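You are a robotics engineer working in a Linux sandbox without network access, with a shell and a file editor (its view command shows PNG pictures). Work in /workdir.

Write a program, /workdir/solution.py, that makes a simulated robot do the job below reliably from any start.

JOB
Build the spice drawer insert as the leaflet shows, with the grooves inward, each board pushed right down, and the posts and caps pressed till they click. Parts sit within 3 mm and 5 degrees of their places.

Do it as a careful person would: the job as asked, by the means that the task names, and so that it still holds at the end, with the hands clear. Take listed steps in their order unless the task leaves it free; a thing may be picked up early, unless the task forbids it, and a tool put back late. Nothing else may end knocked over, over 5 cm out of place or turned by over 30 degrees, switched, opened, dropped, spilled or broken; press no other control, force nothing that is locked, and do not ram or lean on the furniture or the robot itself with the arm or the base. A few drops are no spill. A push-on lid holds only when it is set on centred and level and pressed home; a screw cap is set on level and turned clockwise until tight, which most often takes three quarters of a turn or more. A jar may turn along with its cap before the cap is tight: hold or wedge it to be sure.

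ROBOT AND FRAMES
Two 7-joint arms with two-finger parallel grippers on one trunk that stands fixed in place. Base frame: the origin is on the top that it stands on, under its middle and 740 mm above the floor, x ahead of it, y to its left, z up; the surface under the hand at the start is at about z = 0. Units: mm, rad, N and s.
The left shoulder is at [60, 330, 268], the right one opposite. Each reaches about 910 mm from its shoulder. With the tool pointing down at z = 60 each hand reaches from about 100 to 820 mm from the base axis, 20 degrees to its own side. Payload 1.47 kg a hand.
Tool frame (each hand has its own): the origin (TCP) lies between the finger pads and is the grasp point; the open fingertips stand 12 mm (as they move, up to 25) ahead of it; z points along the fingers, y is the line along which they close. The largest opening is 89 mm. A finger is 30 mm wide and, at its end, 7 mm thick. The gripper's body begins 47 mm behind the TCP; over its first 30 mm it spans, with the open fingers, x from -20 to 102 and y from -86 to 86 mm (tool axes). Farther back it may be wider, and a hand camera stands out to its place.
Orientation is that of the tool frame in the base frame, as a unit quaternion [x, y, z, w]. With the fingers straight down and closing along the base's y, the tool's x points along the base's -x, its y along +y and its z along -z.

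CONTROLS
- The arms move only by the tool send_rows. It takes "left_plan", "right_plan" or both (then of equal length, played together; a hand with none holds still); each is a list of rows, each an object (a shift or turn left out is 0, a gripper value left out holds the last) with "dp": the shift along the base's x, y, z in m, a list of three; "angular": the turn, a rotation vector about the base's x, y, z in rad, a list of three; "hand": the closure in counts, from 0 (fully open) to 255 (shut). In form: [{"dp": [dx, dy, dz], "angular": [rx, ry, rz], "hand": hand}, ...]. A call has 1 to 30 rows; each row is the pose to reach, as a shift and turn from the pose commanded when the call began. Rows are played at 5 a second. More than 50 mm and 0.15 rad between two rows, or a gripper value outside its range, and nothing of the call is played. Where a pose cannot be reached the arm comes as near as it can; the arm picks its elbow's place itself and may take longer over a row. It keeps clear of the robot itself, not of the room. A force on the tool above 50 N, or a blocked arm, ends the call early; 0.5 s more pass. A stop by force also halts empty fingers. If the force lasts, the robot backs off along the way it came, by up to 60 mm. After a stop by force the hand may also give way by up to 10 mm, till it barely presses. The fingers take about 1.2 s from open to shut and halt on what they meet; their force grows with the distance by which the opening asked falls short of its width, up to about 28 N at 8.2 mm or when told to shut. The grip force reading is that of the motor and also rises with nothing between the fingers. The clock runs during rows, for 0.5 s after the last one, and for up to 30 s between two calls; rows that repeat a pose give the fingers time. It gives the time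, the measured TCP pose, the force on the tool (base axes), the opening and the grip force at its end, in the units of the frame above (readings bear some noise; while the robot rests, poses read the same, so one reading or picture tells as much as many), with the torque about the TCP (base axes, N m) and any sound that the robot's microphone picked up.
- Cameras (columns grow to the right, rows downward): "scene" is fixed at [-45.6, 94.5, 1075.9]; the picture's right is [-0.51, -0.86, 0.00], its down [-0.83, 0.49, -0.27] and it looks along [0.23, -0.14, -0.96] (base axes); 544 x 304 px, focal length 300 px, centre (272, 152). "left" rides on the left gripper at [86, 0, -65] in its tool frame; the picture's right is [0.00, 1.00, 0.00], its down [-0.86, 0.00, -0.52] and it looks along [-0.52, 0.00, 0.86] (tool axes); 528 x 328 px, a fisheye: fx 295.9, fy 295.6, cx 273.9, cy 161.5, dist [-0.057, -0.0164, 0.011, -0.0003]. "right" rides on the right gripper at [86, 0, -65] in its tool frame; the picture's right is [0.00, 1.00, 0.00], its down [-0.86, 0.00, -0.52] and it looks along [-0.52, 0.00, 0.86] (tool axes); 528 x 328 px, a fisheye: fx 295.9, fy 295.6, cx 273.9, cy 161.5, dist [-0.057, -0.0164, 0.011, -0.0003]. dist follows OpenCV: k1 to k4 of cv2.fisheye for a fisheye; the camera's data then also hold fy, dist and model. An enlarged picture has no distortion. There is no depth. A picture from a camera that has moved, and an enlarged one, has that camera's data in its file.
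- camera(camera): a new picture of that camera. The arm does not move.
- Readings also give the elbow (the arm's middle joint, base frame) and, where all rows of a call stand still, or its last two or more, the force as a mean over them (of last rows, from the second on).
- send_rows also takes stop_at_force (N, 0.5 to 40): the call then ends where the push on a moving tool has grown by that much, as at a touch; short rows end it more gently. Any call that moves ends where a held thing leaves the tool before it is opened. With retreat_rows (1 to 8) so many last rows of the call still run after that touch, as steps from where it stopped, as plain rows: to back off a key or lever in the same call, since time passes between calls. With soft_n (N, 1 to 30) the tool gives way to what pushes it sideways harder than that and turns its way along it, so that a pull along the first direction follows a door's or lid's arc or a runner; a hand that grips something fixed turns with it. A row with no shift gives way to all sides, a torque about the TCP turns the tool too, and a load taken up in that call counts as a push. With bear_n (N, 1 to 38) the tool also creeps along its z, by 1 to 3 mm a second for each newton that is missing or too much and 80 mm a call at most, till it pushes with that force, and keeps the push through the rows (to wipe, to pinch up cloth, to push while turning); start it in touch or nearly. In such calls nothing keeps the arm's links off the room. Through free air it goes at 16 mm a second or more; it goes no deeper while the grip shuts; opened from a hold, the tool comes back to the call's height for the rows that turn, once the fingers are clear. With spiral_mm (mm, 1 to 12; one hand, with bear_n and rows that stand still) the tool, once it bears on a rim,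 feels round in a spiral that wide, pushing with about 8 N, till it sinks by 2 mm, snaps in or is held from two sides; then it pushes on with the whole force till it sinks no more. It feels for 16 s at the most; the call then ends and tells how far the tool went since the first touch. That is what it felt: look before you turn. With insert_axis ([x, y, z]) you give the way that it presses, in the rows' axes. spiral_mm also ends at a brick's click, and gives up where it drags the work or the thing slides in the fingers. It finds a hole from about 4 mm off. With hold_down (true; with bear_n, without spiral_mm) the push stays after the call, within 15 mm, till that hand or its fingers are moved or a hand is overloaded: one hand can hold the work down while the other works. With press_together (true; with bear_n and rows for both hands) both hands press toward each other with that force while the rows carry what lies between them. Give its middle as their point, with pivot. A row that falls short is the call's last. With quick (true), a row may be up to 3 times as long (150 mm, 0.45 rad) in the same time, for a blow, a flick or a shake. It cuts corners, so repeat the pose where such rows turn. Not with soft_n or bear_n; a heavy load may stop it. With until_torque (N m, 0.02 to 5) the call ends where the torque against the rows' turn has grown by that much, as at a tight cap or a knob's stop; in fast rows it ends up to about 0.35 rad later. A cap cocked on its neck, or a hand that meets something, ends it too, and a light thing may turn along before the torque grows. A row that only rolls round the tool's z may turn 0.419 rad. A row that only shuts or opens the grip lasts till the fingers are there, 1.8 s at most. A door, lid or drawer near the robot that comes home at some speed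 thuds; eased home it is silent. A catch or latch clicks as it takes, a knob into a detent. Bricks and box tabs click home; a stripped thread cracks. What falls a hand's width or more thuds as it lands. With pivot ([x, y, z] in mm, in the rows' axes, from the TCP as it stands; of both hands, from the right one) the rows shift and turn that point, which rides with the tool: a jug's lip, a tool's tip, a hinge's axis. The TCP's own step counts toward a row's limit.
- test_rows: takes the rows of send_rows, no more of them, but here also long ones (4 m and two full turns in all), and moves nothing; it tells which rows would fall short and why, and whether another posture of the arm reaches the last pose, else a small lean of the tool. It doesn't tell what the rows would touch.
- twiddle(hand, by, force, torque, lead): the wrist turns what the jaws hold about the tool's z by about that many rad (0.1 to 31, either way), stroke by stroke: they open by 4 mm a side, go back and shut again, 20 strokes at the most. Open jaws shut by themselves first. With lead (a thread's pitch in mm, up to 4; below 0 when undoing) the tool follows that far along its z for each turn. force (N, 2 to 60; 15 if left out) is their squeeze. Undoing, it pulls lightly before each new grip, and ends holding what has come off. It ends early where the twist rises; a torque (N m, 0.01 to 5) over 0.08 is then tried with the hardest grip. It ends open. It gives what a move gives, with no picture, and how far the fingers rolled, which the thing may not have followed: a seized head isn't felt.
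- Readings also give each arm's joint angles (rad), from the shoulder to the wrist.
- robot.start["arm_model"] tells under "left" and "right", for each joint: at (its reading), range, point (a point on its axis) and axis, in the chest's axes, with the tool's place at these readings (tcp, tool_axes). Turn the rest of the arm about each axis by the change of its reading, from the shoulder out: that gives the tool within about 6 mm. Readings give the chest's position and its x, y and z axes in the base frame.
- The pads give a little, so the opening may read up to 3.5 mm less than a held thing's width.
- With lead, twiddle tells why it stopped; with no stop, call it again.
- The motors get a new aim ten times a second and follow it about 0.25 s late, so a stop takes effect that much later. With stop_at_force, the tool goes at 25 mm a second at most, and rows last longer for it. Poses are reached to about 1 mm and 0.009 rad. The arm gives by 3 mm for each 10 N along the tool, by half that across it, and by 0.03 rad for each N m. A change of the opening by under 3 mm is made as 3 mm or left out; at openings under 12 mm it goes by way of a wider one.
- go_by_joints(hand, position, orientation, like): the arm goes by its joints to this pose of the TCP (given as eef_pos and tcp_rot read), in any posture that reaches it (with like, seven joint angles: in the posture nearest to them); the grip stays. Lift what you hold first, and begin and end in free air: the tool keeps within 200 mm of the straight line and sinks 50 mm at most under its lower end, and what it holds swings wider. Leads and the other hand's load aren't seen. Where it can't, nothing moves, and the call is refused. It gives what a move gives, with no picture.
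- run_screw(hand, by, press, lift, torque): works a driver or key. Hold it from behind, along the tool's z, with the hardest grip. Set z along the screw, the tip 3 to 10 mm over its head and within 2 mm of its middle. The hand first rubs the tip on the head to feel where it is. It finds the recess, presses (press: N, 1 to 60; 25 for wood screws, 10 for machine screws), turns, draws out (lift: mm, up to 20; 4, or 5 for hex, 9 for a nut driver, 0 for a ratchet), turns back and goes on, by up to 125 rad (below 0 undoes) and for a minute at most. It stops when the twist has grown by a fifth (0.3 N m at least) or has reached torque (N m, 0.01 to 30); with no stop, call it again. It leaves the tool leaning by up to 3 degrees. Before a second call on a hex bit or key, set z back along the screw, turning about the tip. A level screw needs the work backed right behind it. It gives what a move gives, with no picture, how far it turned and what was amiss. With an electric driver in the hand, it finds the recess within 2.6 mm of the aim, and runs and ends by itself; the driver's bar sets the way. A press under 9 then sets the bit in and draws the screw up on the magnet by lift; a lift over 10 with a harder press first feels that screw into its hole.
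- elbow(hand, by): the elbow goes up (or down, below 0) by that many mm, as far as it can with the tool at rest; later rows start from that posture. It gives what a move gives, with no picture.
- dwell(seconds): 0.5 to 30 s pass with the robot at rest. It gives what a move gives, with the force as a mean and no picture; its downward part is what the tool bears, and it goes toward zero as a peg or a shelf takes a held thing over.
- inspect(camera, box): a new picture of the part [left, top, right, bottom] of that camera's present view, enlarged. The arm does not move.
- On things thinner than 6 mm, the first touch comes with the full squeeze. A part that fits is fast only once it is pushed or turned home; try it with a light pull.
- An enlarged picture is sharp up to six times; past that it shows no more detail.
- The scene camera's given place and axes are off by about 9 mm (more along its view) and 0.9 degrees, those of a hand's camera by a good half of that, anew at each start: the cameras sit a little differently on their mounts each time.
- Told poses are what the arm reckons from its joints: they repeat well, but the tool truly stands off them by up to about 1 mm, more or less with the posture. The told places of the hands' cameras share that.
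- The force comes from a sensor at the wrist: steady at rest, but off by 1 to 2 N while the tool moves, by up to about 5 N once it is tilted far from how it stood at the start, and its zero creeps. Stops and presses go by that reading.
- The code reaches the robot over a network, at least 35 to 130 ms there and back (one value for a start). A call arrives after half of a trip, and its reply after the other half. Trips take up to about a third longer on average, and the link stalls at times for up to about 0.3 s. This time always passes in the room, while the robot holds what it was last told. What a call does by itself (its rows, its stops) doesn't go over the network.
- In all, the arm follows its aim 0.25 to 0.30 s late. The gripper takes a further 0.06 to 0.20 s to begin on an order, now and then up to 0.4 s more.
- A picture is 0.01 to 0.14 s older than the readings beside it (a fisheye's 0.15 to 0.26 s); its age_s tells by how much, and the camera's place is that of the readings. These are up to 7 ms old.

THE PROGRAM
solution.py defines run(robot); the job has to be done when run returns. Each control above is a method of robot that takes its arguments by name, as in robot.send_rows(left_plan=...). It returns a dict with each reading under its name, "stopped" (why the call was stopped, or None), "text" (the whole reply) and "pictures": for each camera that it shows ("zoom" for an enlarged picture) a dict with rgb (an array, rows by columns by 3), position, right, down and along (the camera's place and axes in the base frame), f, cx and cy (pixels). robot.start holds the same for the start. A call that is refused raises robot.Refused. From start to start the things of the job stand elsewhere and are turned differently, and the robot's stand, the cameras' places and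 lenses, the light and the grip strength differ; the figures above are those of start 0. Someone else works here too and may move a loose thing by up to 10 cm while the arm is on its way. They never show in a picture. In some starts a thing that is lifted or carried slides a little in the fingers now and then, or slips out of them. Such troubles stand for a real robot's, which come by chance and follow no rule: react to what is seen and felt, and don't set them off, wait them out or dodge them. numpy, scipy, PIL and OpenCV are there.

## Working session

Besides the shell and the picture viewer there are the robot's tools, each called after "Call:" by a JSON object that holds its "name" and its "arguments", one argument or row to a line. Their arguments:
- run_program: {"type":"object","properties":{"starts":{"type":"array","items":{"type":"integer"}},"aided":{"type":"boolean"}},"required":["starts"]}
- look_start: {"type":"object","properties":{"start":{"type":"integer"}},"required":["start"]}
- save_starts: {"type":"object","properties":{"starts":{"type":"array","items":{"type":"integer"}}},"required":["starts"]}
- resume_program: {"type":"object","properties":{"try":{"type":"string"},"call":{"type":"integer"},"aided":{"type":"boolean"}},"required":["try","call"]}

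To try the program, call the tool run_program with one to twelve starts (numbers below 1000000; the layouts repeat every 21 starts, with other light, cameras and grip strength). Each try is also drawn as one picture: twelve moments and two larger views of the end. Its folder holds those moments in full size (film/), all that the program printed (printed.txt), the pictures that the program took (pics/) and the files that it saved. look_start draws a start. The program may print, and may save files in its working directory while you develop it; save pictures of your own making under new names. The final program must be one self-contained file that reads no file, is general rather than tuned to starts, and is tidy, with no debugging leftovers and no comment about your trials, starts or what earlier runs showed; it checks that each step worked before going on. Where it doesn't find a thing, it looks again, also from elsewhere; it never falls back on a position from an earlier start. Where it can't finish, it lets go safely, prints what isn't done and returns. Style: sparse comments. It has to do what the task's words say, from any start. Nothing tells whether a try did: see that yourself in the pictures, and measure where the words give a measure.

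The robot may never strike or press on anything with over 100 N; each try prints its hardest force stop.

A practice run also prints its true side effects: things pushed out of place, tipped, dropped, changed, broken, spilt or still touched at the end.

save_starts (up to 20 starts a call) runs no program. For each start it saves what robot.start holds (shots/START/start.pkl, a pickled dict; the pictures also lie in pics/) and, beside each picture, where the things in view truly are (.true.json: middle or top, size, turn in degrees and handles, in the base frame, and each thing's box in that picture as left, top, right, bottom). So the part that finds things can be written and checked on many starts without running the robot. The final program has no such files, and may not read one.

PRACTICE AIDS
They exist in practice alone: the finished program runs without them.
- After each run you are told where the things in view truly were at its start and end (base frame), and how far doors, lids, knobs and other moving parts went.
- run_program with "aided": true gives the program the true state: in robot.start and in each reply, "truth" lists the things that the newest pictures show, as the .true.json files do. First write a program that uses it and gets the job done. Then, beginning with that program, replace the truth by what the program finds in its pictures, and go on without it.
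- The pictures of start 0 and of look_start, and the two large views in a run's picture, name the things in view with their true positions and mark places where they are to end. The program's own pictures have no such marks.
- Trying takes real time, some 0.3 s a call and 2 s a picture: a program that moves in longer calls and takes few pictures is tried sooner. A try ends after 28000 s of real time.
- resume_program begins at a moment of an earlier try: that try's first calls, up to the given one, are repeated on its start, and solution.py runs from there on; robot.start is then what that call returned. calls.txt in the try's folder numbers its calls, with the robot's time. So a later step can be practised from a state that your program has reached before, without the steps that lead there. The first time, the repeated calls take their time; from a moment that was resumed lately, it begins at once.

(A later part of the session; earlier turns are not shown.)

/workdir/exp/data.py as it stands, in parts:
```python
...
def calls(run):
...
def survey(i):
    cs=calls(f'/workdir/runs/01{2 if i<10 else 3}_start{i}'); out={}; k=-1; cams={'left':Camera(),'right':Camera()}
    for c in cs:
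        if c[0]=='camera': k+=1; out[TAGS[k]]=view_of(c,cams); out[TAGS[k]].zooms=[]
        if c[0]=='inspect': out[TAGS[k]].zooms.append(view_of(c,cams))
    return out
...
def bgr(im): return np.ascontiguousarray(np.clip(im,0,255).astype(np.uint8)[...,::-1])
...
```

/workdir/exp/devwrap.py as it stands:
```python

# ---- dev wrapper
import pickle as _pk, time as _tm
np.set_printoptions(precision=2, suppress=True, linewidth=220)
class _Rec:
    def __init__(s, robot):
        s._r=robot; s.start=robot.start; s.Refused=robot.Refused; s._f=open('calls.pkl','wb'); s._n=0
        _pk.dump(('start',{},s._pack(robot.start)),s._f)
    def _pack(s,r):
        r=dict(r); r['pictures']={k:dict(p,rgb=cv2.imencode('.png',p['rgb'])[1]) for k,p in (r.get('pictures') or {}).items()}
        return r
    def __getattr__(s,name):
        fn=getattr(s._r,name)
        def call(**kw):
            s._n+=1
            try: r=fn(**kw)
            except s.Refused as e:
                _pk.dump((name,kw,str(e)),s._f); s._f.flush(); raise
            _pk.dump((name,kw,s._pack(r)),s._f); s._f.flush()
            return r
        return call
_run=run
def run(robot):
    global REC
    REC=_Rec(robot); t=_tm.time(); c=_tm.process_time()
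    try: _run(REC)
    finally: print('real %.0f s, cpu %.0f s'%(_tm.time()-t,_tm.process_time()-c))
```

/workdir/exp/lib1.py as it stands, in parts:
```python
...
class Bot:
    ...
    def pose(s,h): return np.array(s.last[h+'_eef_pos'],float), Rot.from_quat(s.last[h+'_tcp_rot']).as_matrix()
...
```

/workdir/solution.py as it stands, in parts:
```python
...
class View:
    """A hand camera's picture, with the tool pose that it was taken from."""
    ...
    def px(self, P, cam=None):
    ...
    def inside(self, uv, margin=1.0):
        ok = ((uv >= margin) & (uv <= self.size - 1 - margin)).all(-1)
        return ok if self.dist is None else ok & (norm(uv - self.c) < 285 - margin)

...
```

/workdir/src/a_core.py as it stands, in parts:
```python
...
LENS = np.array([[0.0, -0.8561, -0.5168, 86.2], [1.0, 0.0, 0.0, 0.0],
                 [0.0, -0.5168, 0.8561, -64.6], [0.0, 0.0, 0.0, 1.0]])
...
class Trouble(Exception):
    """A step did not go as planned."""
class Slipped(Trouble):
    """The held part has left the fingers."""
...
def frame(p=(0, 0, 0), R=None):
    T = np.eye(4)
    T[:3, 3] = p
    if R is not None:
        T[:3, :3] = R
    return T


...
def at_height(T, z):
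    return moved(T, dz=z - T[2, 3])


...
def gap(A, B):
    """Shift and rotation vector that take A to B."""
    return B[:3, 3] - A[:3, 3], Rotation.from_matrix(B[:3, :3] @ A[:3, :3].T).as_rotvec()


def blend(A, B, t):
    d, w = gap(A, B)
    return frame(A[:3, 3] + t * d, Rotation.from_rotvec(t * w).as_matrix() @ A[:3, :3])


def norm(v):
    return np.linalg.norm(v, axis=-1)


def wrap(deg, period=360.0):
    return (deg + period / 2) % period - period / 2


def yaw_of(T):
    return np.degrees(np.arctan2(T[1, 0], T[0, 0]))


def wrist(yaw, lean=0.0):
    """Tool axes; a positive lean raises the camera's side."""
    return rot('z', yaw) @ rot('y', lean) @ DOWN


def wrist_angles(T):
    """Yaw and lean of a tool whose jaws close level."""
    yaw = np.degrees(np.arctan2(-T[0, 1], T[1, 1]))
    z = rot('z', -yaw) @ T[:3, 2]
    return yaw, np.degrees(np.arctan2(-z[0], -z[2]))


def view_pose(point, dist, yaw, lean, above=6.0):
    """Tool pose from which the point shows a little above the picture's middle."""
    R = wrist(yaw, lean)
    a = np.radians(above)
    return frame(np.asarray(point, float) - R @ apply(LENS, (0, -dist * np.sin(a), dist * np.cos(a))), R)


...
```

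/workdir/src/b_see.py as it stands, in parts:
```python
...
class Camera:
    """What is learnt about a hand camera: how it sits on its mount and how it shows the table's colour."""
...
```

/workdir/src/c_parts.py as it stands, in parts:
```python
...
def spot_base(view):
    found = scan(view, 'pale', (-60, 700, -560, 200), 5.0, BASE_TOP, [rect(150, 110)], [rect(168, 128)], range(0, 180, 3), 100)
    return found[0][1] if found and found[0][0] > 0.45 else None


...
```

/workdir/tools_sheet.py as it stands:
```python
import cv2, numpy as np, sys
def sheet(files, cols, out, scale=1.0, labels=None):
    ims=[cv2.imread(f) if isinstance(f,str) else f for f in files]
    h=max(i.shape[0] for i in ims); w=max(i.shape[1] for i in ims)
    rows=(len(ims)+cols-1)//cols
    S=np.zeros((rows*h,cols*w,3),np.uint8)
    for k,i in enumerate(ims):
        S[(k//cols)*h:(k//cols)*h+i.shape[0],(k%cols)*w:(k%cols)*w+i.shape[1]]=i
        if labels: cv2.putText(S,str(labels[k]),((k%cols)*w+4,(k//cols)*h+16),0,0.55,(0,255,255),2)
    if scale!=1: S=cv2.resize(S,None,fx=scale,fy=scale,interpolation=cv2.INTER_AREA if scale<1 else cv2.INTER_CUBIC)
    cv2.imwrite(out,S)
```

View /workdir/tmp/s.png

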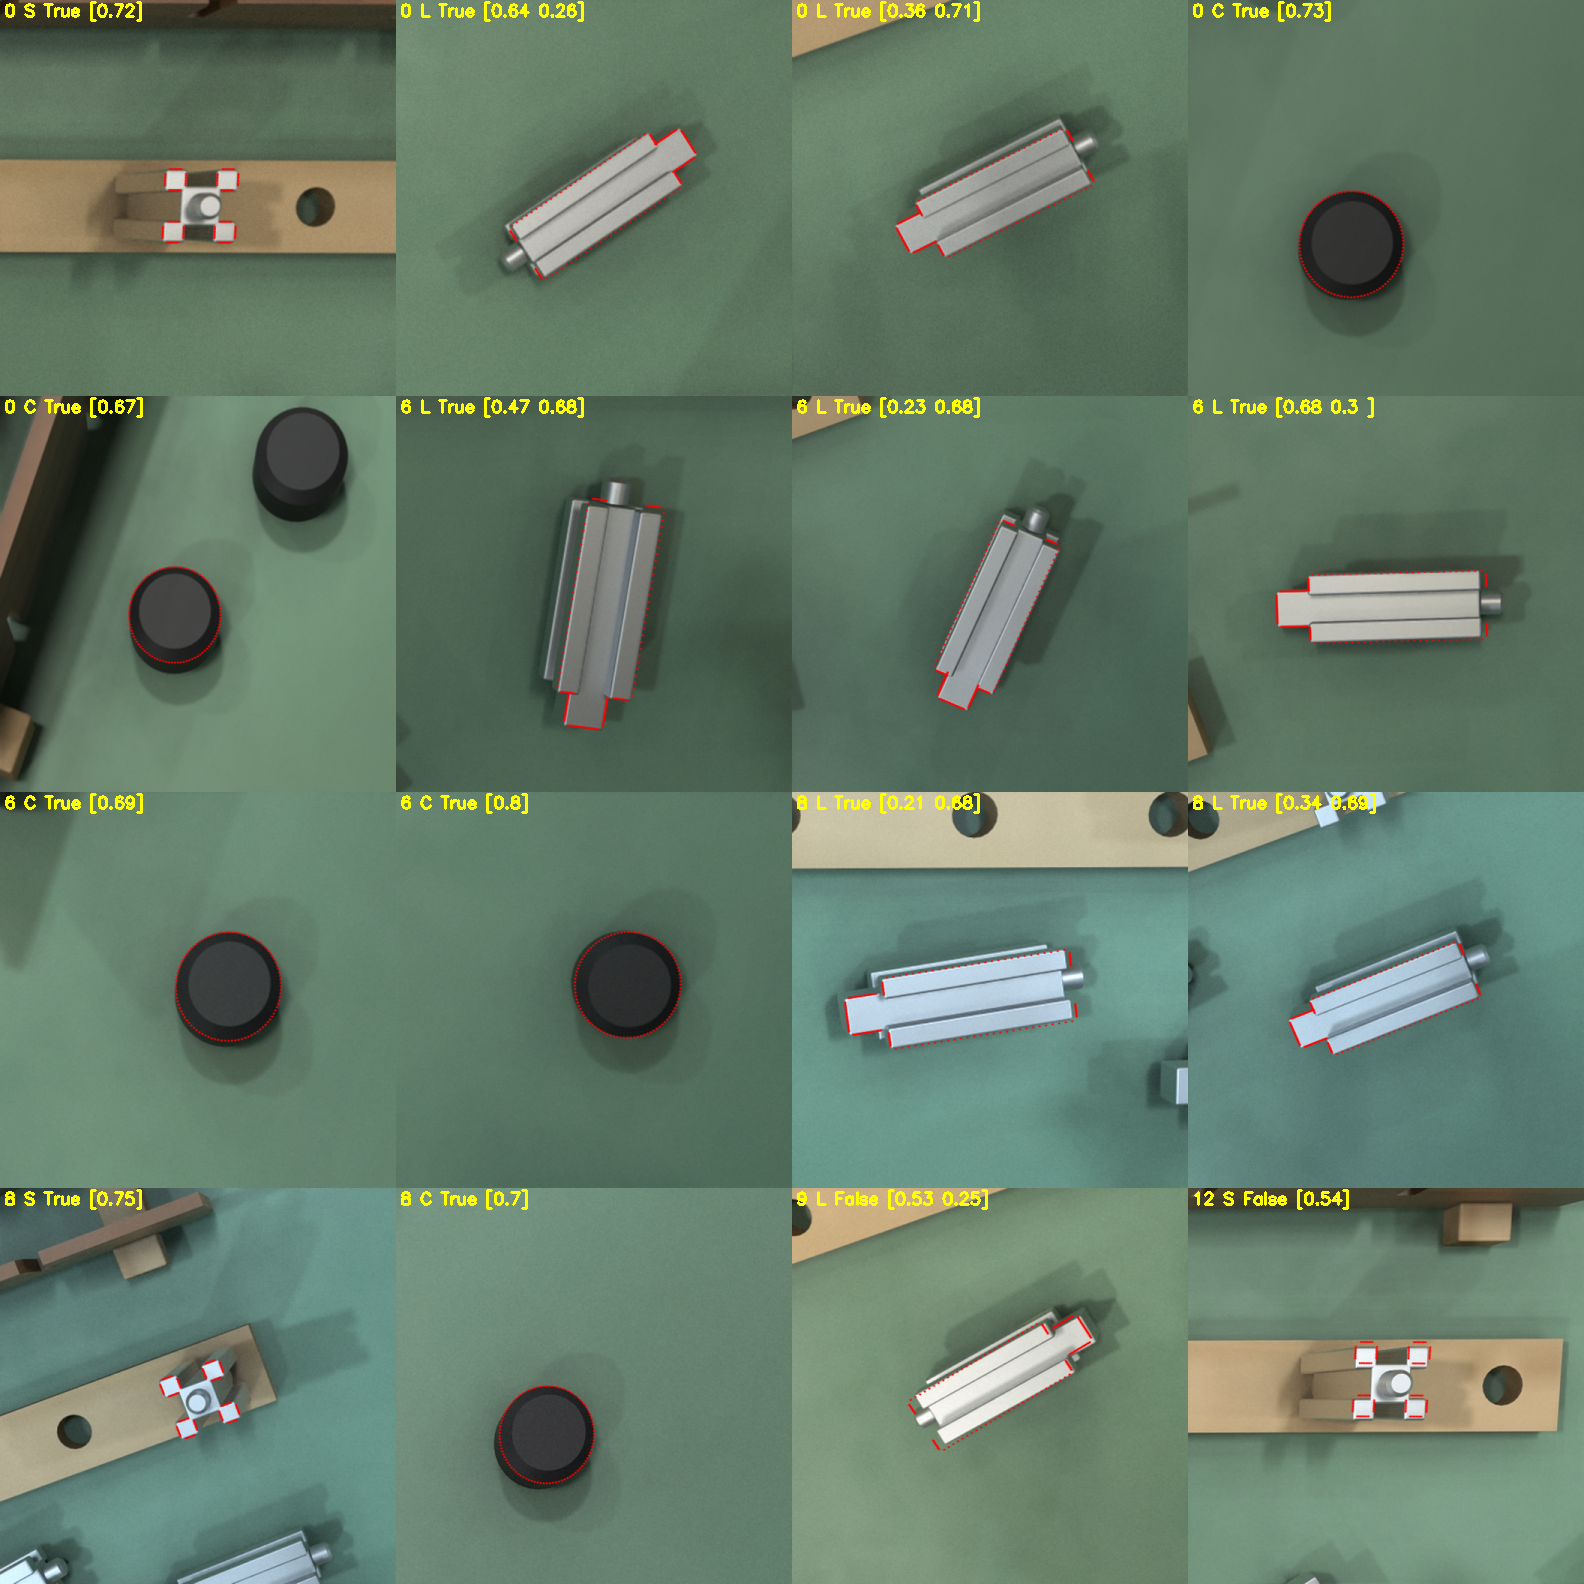

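```bash
cd /workdir && cat > src/d_arm.py <<'E'
# ---------------------------------------------------------------- arms

class Arm:
    """One arm: keeps track of the commanded pose and turns paths into rows."""

    def __init__(self, robot, name):
        self.robot, self.name = robot, name
        self.side = 1 if name == 'left' else -1
        self.shoulder = np.add(robot.start['chest position'], robot.start['arm_model'][name]['point'][0])
        self.camera = Camera()
        self.offset, self.looks = np.zeros(6), 0
        self.tare = np.zeros(3)
        self.read(robot.start)
        self.aim = self.pose

    def read(self, reply):
        key = self.name + '_'
        self.reading = frame(reply[key + 'eef_pos'], Rotation.from_quat(reply[key + 'tcp_rot']).as_matrix())
        self.pose = nudged(self.reading, self.offset)
        self.force = np.array(reply[key + 'ft_force'], float) - self.tare
        self.torque = np.array(reply[key + 'wrist_torque'], float)
        self.width = float(reply[key + 'grip_width'])
        self.joints = np.array(reply[key + 'joint angles'], float)
        self.text = reply['text']
        self.resting = False

    def rows(self, poses, hand=None):
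        rows = []
        for T in poses:
            d, w = gap(self.aim, T)
            rows.append({'dp': (d / 1000).tolist(), 'angular': w.tolist()})
            if hand is not None:
                rows[-1]['hand'] = round(float(np.clip((88.7 - hand) / 0.3495, 0, 255)))
        return {self.name + '_plan': rows}

    def send(self, poses, hand=None, **options):
        """Plays one call; returns whether it ended at a touch that was asked for."""
        try:
            reply = self.robot.send_rows(**self.rows(poses, hand), **options)
        except self.robot.Refused as why:
            raise Trouble(f'a move was refused: {why}') from None
        self.read(reply)
        stop = reply['stopped'] or ''
        short = 'out of reach' in self.text
        self.aim = self.pose if stop or short or 'bear_n' in options else poses[-1]
        if 'left the tool' in stop:
            raise Slipped('the part slipped out of the fingers')
        if short:
            raise Trouble(f'the {self.name} arm fell short')
        if stop and 'as much as was asked' not in stop and not options.get('spiral_mm'):
            raise Trouble(stop)
        return bool(stop)

    def follow(self, path, step=36.0, turn=0.12, hand=None, **options):
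        """Moves along straight lines through the poses; True where a touch ended it."""
        poses = fill([self.aim] + list(path), step, turn)
        for chunk in np.array_split(np.arange(len(poses)), -(-len(poses) // 22)):
            if self.send([poses[k] for k in chunk], hand, **options):
                return True
        d, w = gap(self.aim, self.pose)
        if norm(self.force) < 3:
            self.aim = blend(self.aim, self.pose, 1.0 if norm(d) > 2.5 or norm(w) > 0.02 else 0.25)
        return False

    def reaches(self, path, hand=None):
        try:
            return 'every row is in reach' in self.robot.test_rows(**self.rows(path, hand))['text']
        except self.robot.Refused:
            return False

    def open_to(self, width):
        self.send([self.aim], hand=width)

    def shut(self):
        self.send([self.aim], hand=-1)

    def jump(self, T, like):
        """Goes by the joints to a pose in free air, in the posture nearest to the given one."""
        try:
            reply = self.robot.go_by_joints(hand=self.name, position=T[:3, 3].tolist(), like=list(like),
                                            orientation=Rotation.from_matrix(T[:3, :3]).as_quat().tolist())
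        except self.robot.Refused:
            return False
        self.read(reply)
        self.aim = self.pose
        return not reply['stopped']

    def rest(self):
        if not self.resting:
            self.read(self.robot.dwell(seconds=0.5))
            self.resting = True

    def look(self):
        """A picture at rest; it also ties the arm's readings to the frame in which the cameras are told."""
        self.rest()
        view = View(self.robot.camera(camera=self.name)['pictures'][self.name], self.camera, self.width)
        self.looks += 1
        change = (np.concatenate(gap(self.reading, view.tool)) - self.offset) / min(self.looks, 6)
        self.offset = self.offset + change
        self.pose, self.aim = view.tool, nudged(self.aim, change)
        return view

    def zoom(self, view, P, margin=8):
        """An enlarged picture of the part of the view that holds the points, or None."""
        uv = view.px(P)
        uv = uv[view.inside(uv, -margin)]
        if not len(uv):
            return None
        half = min(max(np.ptp(uv, axis=0).max() / 2 + margin, 36), 160)
        mid = np.clip((uv.min(0) + uv.max(0)) / 2, half, view.size - 1 - half)
        reply = self.robot.inspect(camera=self.name, box=[int(v) for v in (*(mid - half), *(mid + half))])
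        return View(reply['pictures']['zoom'], self.camera, self.width)

    def bearing(self, T):
        """How far the wrist is turned from where the camera faces the shoulder, which is the end of its range."""
        x, y = T[:2, 3] - self.shoulder[:2]
        return (wrist_angles(T)[0] - np.degrees(np.arctan2(y, x))) % 360

    def swing(self, A, B):
        """Poses from A to B, with the wrist turning the way that keeps it within its range."""
        (yaw0, lean0), (yaw1, lean1) = wrist_angles(A), wrist_angles(B)
        (x0, y0), (x1, y1) = A[:2, 3] - self.shoulder[:2], B[:2, 3] - self.shoulder[:2]
        turn = self.bearing(B) - self.bearing(A) + wrap(np.degrees(np.arctan2(y1, x1) - np.arctan2(y0, x0)))
        n = int(max(abs(turn) / 60, norm(B[:3, 3] - A[:3, 3]) / 250)) + 1
        between = [frame(blend(A, B, t)[:3, 3], wrist(yaw0 + t * turn, lean0 + t * (lean1 - lean0))) for t in np.arange(1, n) / n]
        return between + [B]


E
python - <<'E'
s=open('/workdir/src/a_core.py').read()
s=s.replace('''def norm(v):''','''def nudged(T, v):
    """T shifted by v[:3] and turned about its own origin by the rotation vector v[3:]."""
    return frame(T[:3, 3] + v[:3], Rotation.from_rotvec(v[3:]).as_matrix() @ T[:3, :3])


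def fill(path, step, turn):
    """Poses along a path, after its first one, at most a step and a turn apart."""
    poses = []
    for A, B in zip(path, path[1:]):
        d, w = gap(A, B)
        n = max(1, int(np.ceil(max(norm(d) / step, norm(w) / turn))))
        poses += [blend(A, B, k / n) for k in range(1, n + 1)]
    return poses


def norm(v):''')
open('/workdir/src/a_core.py','w').write(s)
E
cat > exp/dims.py <<'E'

def eye_pose(eye,yaw,lean):
    R=wrist(yaw,lean); return frame(np.array(eye,float)-R@LENS[:3,3],R)
def run(robot):
    L,R=Arm(robot,'left'),Arm(robot,'right')
    for a in (L,R):
        p=a.pose[:3,3]
        a.follow([frame((min(p[0],380),p[1],370),a.pose[:3,:3])],step=45)
    for a in (L,R):
        a.jump(frame((330,330*a.side,350),wrist(90*a.side)),[0,-.4,0,2.0,0,1.5,-1.57])
    L.follow([frame((250,520,330),wrist(130))])
    def go(a,T):
        try: a.follow(a.swing(a.aim,T),step=45,turn=0.14)
        except Trouble as e: print('trouble',e,[l for l in a.text.split('\n') if 'reach' in l])
        return a.look()
    vs=[go(R,view_pose((310,-185,12),430,-90,24))]
    B=spot_base(vs[0]); c=B[:3,3]
    for d,yaw,lean in (((70,-90,300),-60,30),((-60,-10,290),-25,0),((0,130,300),-90,0),((-50,60,230),-120,35),((110,0,260),-175,0),((20,-70,210),-130,40)):
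        vs.append(go(R,eye_pose(c+d,yaw,lean)))
    B,sh=fit(vs,BASE_EDGES,B,(0,1,2,5),(11,8,5,3,2,1.2,1.2),camera=R.camera)
    print(B[:3,3],yaw_of(B),sh,R.camera.mount,R.offset)
    for v in vs:
        Q,sh=fit([v],BASE_EDGES,B,(0,1,2,5),(1.5,1.2)); print(Q[:3,3]-B[:3,3],round(yaw_of(Q)-yaw_of(B),3),round(sh,2))
    def shot(eye,yaw,lean,pts,r):
        R.follow([at_height(R.aim,max(R.aim[2,3],150))],step=45)
        T=eye_pose(eye,yaw,lean); R.follow(R.swing(R.aim,at_height(T,max(T[2,3],150))),step=45,turn=.14)
        v=go(R,T)
        for p in pts: R.zoom(v,np.array(list(itertools.product((-r,r),(-r,r),(0,))))+p,2); print(REC._n,p)
    shot((262,-566,190),-120,31,[(262,-566,12)],17)
    shot((262,-470,130),-90,0,[(262,-566,8)],17)
    shot((275,-398,220),-90,31,[(244,-380,55),(306,-415,55),(363,-380,55),(187,-415,55)],10)
    shot((300,-610,130),-90,80,[(244,-520,10),(306,-520,10),(363,-520,10),(363,-520,45)],16)
    shot((310,60,220),-90,31,[(245,55,55),(310,55,55),(375,55,55),(310,90,50),(375,90,50)],10)
    shot((320,190,220),-90,31,[(320,190,69)],14)
    shot((380,235,190),-90,0,[(375,125,40),(440,125,25),(320,190,10)],25)
    shot((190,273,200),-90,31,[(190,273,20)],42)
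E
cat src/[a-d]*.py exp/dims.py exp/devwrap.py > solution.py
```

```text
(no output)
```

Call:
{"name": "run_program", "arguments": {
  "starts": [0]
}}

```text
start 0: the program crashed; ended at 53 s after 49 calls; force stops 0; side effects: none; picture: runs/014_start0/film.png
truly, at the start (base frame, mm): insert base middle [328.0, -197.0, 6.0], turned -93.0 degrees; long side middle [310.0, 55.0, 28.0], turned 0.0 degrees; short side middle [275.0, -380.0, 28.0], turned 0.0 degrees; long divider middle [310.0, 125.0, 25.0], turned 0.0 degrees; long side middle [310.0, 20.0, 28.0], turned 0.0 degrees; short side middle [275.0, -415.0, 28.0], turned -180.0 degrees; long divider middle [310.0, 90.0, 25.0], turned 0.0 degrees; short divider middle [275.0, -450.0, 25.0], turned 0.0 degrees; short divider middle [275.0, -485.0, 25.0], turned 0.0 degrees; short divider middle [275.0, -520.0, 25.0], turned 0.0 degrees; corner post middle [59.0, 183.0, 11.0], turned 180.0 degrees; post cap middle [190.0, -614.0, 8.0], turned 159.0 degrees; corner post middle [190.0, 273.0, 11.0], turned -7.0 degrees; post cap middle [262.0, -566.0, 8.0], turned -88.0 degrees; corner post middle [320.0, 190.0, 39.0], turned -90.0 degrees; post cap middle [316.0, -585.0, 8.0], turned -41.0 degrees
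truly, at the end (base frame, mm): insert base middle [328.0, -197.0, 6.0], turned -93.0 degrees; long side middle [310.0, 55.0, 28.0], turned 0.0 degrees; short side middle [275.0, -380.0, 28.0], turned 0.0 degrees; long divider middle [310.0, 125.0, 25.0], turned 0.0 degrees; long side middle [310.0, 20.0, 28.0], turned 0.0 degrees; short side middle [275.0, -415.0, 28.0], turned -180.0 degrees; long divider middle [310.0, 90.0, 25.0], turned 0.0 degrees; short divider middle [275.0, -450.0, 25.0], turned 0.0 degrees; short divider middle [275.0, -485.0, 25.0], turned 0.0 degrees; short divider middle [275.0, -520.0, 25.0], turned 0.0 degrees; corner post middle [59.0, 183.0, 11.0], turned 180.0 degrees; post cap middle [190.0, -614.0, 8.0], turned 159.0 degrees; corner post middle [190.0, 273.0, 11.0], turned -7.0 degrees; post cap middle [262.0, -566.0, 8.0], turned -88.0 degrees; corner post middle [320.0, 190.0, 39.0], turned -90.0 degrees; post cap middle [316.0, -585.0, 8.0], turned -41.0 degrees
trouble the right arm fell short ["right hand out of reach, approached as far as the arm can: row 5 (row 5: the arm would meet the robot's body; short by 7.0 mm and 0.035 rad)"]
[ 327.35 -197.79   11.48] 87.05922585415776 1.0 [ 8.28 -2.34 -0.56 11.5   1.04 -6.33] [-0.28 -0.82 -0.32 -0.    0.   -0.  ]
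[-0.31  0.06 -0.07] -0.008 1.0
[ 0.05 -0.27 -0.4 ] -0.028 1.0
[0.04 0.12 0.14] 0.001 1.0
[-0.02  0.03  0.06] -0.025 1.0
[0.05 0.22 0.22] 0.019 1.0
[-0.01 -0.12 -0.06] 0.009 1.0
[-0.   -0.02 -0.16] 0.014 1.0
32 (262, -566, 12)
38 (262, -566, 8)
44 (244, -380, 55)
45 (306, -415, 55)
46 (363, -380, 55)
47 (187, -415, 55)
real 48 s, cpu 1 s
Traceback (most recent call last):
  File "solution.py", line 719, in run
    try: _run(REC)
         ~~~~^^^^^
  File "solution.py", line 689, in run
    shot((300,-610,130),-90,80,[(244,-520,10),(306,-520,10),(363,-520,10),(363,-520,45)],16)
    ~~~~^^^^^^^^^^^^^^^^^^^^^^^^^^^^^^^^^^^^^^^^^^^^^^^^^^^^^^^^^^^^^^^^^^^^^^^^^^^^^^^^^^^^
  File "solution.py", line 683, in shot
    T=eye_pose(eye,yaw,lean); R.follow(R.swing(R.aim,at_height(T,max(T[2,3],150))),step=45,turn=.14)
                              ~~~~~~~~^^^^^^^^^^^^^^^^^^^^^^^^^^^^^^^^^^^^^^^^^^^^^^^^^^^^^^^^^^^^^^
  File "solution.py", line 587, in follow
    if self.send([poses[k] for k in chunk], hand, **options):
       ~~~~~~~~~^^^^^^^^^^^^^^^^^^^^^^^^^^^^^^^^^^^^^^^^^^^^
  File "solution.py", line 580, in send
    raise Trouble(stop)
<run_path>.Trouble: stopped in row 7 (right hand): the arm was blocked; the commanded pose is now the measured one
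```

```bash
cd /workdir && tail -3 runs/014_start0/calls.txt; ls runs/014_start0/film; python - <<'E'
exec(open('/workdir/exp/data.py').read())
cs=calls('runs/014_start0'); r=cs[-1][2]; print(r['right_eef_pos'],r['right_elbow'],r['right_joint angles'],r['right_ft_force'])
im=cv2.imread('runs/014_start0/film.png'); cv2.imwrite('tmp/s.png',im[400:])
E
```

```text
47 49.4 s inspect
48 50.3 s send_rows
49 52.6 s send_rows
00_0s.png
01_6s.png
02_13s.png
03_13s.png
04_20s.png
05_27s.png
06_33s.png
07_39s.png
08_44s.png
09_44s.png
10_49s.png
11_53s.png
[299.9, -557.0, 150.0] [-64.0, -597.0, 225.0] [0.96, -1.709, -1.628, 1.789, -0.363, 1.946, -1.681] [-0.8, 0.9, 0.2]
```

View /workdir/tmp/s.png

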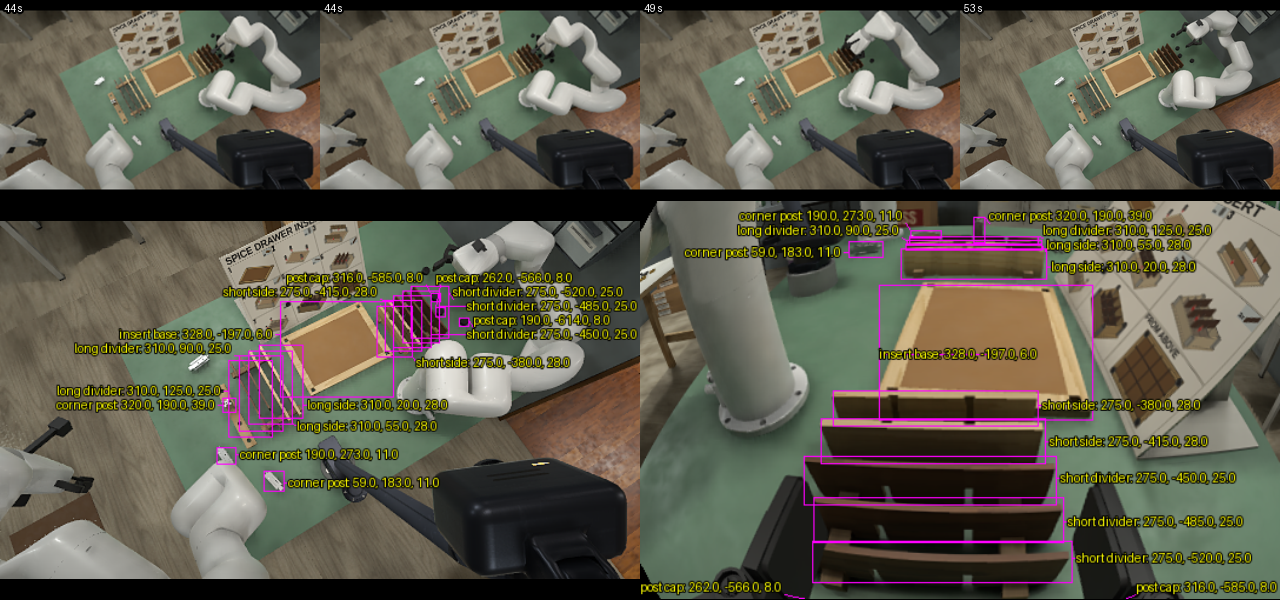

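```bash
cd /workdir && cat > tmp/t10.py <<'E'
exec(open('/workdir/exp/data.py').read())
M=pickle.load(open('tmp/mounts.pkl','rb'))
ims=[]
for i in (0,6):
    V=survey(i); V['Rcal0'].camera.mount,T=M[i,'right']
    for t in ('Rcap0','Rcap1'):
        v=V[t]; im=bgr(v.rgb)
        for y,col in ((-780,(0,0,255)),(-830,(0,255,255))):
            for z in (0,100,200):
                for u in v.px(np.array([(x,y,z) for x in range(-200,800,15)])): cv2.circle(im,tuple(u.astype(int)),1,col,-1)
        ims.append(im)
    ims.append(cv2.imread(f'shots/{i}/pics/000_scene.png'))
for i in (1,3,9): ims.append(cv2.imread(f'shots/{i}/pics/000_scene.png'))
sheet(ims,3,'tmp/s.png',1)
E
python tmp/t10.py
```

```text
(no output)
```

View /workdir/tmp/s.png

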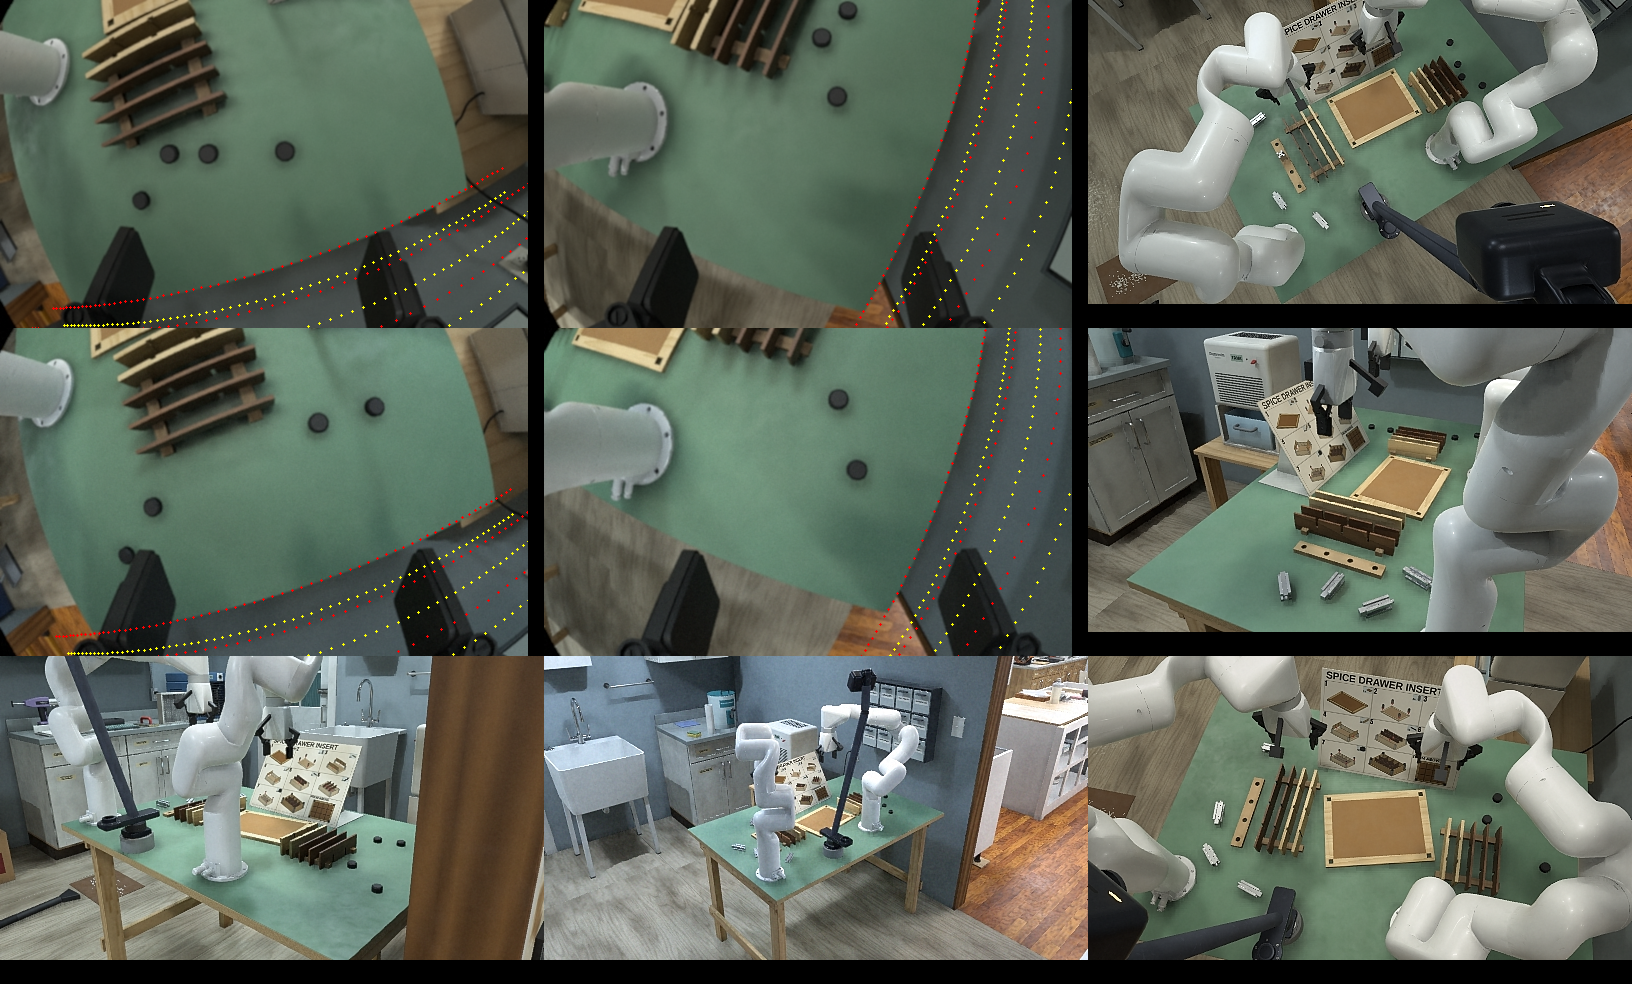

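```bash
cd /workdir && python - <<'E'
import json,glob
seen={}
for f in glob.glob('shots/*/pics/*.true.json'):
    d=json.load(open(f))
    for t in d['things']:
        if not any(k in t['name'] for k in('post','side','divider','base')): seen.setdefault(t['name'],[]).append((f.split('/')[1],{k:v for k,v in t.items() if k not in('name','box')}))
for k,v in seen.items(): print(k,len(v),v[0])
E
cat > tmp/t11.py <<'E'
exec(open('/workdir/exp/data.py').read())
p=pickle.load(open('shots/3/start.pkl','rb'))['pictures']['scene']
C=np.array([p['right'],p['down'],p['along']]).T; e=np.array(p['position'])
def ray(u,v): return C@np.array([(u-p['cx'])/p['f'],(v-p['cy'])/p['f'],1])
r=ray(958-544,905-656); P=e+r*(-740-e[2])/r[2]; print('wall foot',P)
for n,(u,v) in dict(tr=(938,690),br=(938,760),fbr=(925,758),ftr=(925,692),fbl=(870,738)).items():
    r=ray(u-544,v-656); print(n,[ (e+r*(y-e[1])/r[1]).round() for y in (P[1],P[1]+100)])
E
python tmp/t11.py
```

```text
wall foot [-180.45 -984.41 -740.  ]
tr [array([ 185., -984.,  631.]), array([ 120., -884.,  652.])]
br [array([ 122., -984.,  212.]), array([  59., -884.,  252.])]
fbr [array([ 218., -984.,  200.]), array([ 151., -884.,  240.])]
ftr [array([ 275., -984.,  607.]), array([ 205., -884.,  629.])]
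fbl [array([ 696., -984.,  223.]), array([ 607., -884.,  263.])]
```

```bash
cd /workdir && sed -i 's/shot((300,-610,130),-90,80,/shot((290,-610,200),-90,45,/' exp/dims.py && cat src/[a-d]*.py exp/dims.py exp/devwrap.py > solution.py
```

```text
(no output)
```

Call:
{"name": "run_program", "arguments": {
  "starts": [0]
}}

```text
start 0: the program crashed; ended at 55 s after 49 calls; force stops 0; side effects: none; picture: runs/015_start0/film.png
truly, at the start (base frame, mm): insert base middle [328.0, -197.0, 6.0], turned -93.0 degrees; long side middle [310.0, 55.0, 28.0], turned 0.0 degrees; short side middle [275.0, -380.0, 28.0], turned 0.0 degrees; long divider middle [310.0, 125.0, 25.0], turned 0.0 degrees; long side middle [310.0, 20.0, 28.0], turned 0.0 degrees; short side middle [275.0, -415.0, 28.0], turned -180.0 degrees; long divider middle [310.0, 90.0, 25.0], turned 0.0 degrees; short divider middle [275.0, -450.0, 25.0], turned 0.0 degrees; short divider middle [275.0, -485.0, 25.0], turned 0.0 degrees; short divider middle [275.0, -520.0, 25.0], turned 0.0 degrees; corner post middle [59.0, 183.0, 11.0], turned 180.0 degrees; post cap middle [190.0, -614.0, 8.0], turned 159.0 degrees; corner post middle [190.0, 273.0, 11.0], turned -7.0 degrees; post cap middle [262.0, -566.0, 8.0], turned -88.0 degrees; corner post middle [320.0, 190.0, 39.0], turned -90.0 degrees; post cap middle [316.0, -585.0, 8.0], turned -41.0 degrees
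truly, at the end (base frame, mm): insert base middle [328.0, -197.0, 6.0], turned -93.0 degrees; long side middle [310.0, 55.0, 28.0], turned 0.0 degrees; short side middle [275.0, -380.0, 28.0], turned 0.0 degrees; long divider middle [310.0, 125.0, 25.0], turned 0.0 degrees; long side middle [310.0, 20.0, 28.0], turned 0.0 degrees; short side middle [275.0, -415.0, 28.0], turned -180.0 degrees; long divider middle [310.0, 90.0, 25.0], turned 0.0 degrees; short divider middle [275.0, -450.0, 25.0], turned 0.0 degrees; short divider middle [275.0, -485.0, 25.0], turned 0.0 degrees; short divider middle [275.0, -520.0, 25.0], turned 0.0 degrees; corner post middle [59.0, 183.0, 11.0], turned 180.0 degrees; post cap middle [190.0, -614.0, 8.0], turned 159.0 degrees; corner post middle [190.0, 273.0, 11.0], turned -7.0 degrees; post cap middle [262.0, -566.0, 8.0], turned -88.0 degrees; corner post middle [320.0, 190.0, 39.0], turned -90.0 degrees; post cap middle [316.0, -585.0, 8.0], turned -41.0 degrees
trouble the right arm fell short ["right hand out of reach, approached as far as the arm can: row 5 (row 5: the arm would meet the robot's body; short by 7.0 mm and 0.035 rad)"]
[ 327.33 -197.84   11.35] 87.09902732378758 1.0 [ 8.56 -2.45 -0.34 11.15  0.35 -7.15] [-0.39 -0.81 -0.13 -0.    0.   -0.  ]
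[-0.26  0.05 -0.01] -0.004 1.0
[-0.14 -0.26 -0.57] -0.019 1.0
[ 0.17  0.07 -0.05] -0.008 1.0
[ 0.2  -0.08 -0.19] -0.041 1.0
[0.03 0.1  0.14] 0.012 1.0
[ 0.04 -0.1   0.06] 0.008 1.0
[-0.07  0.01 -0.07] 0.032 1.0
32 (262, -566, 12)
38 (262, -566, 8)
44 (244, -380, 55)
45 (306, -415, 55)
46 (363, -380, 55)
47 (187, -415, 55)
real 43 s, cpu 1 s
Traceback (most recent call last):
  File "solution.py", line 719, in run
    try: _run(REC)
         ~~~~^^^^^
  File "solution.py", line 689, in run
    shot((290,-610,200),-90,45,[(244,-520,10),(306,-520,10),(363,-520,10),(363,-520,45)],16)
    ~~~~^^^^^^^^^^^^^^^^^^^^^^^^^^^^^^^^^^^^^^^^^^^^^^^^^^^^^^^^^^^^^^^^^^^^^^^^^^^^^^^^^^^^
  File "solution.py", line 683, in shot
    T=eye_pose(eye,yaw,lean); R.follow(R.swing(R.aim,at_height(T,max(T[2,3],150))),step=45,turn=.14)
                              ~~~~~~~~^^^^^^^^^^^^^^^^^^^^^^^^^^^^^^^^^^^^^^^^^^^^^^^^^^^^^^^^^^^^^^
  File "solution.py", line 587, in follow
    if self.send([poses[k] for k in chunk], hand, **options):
       ~~~~~~~~~^^^^^^^^^^^^^^^^^^^^^^^^^^^^^^^^^^^^^^^^^^^^
  File "solution.py", line 580, in send
    raise Trouble(stop)
<run_path>.Trouble: stopped in row 5 (right hand): the arm was blocked (forearm on something outside); the commanded pose is now the measured one
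```

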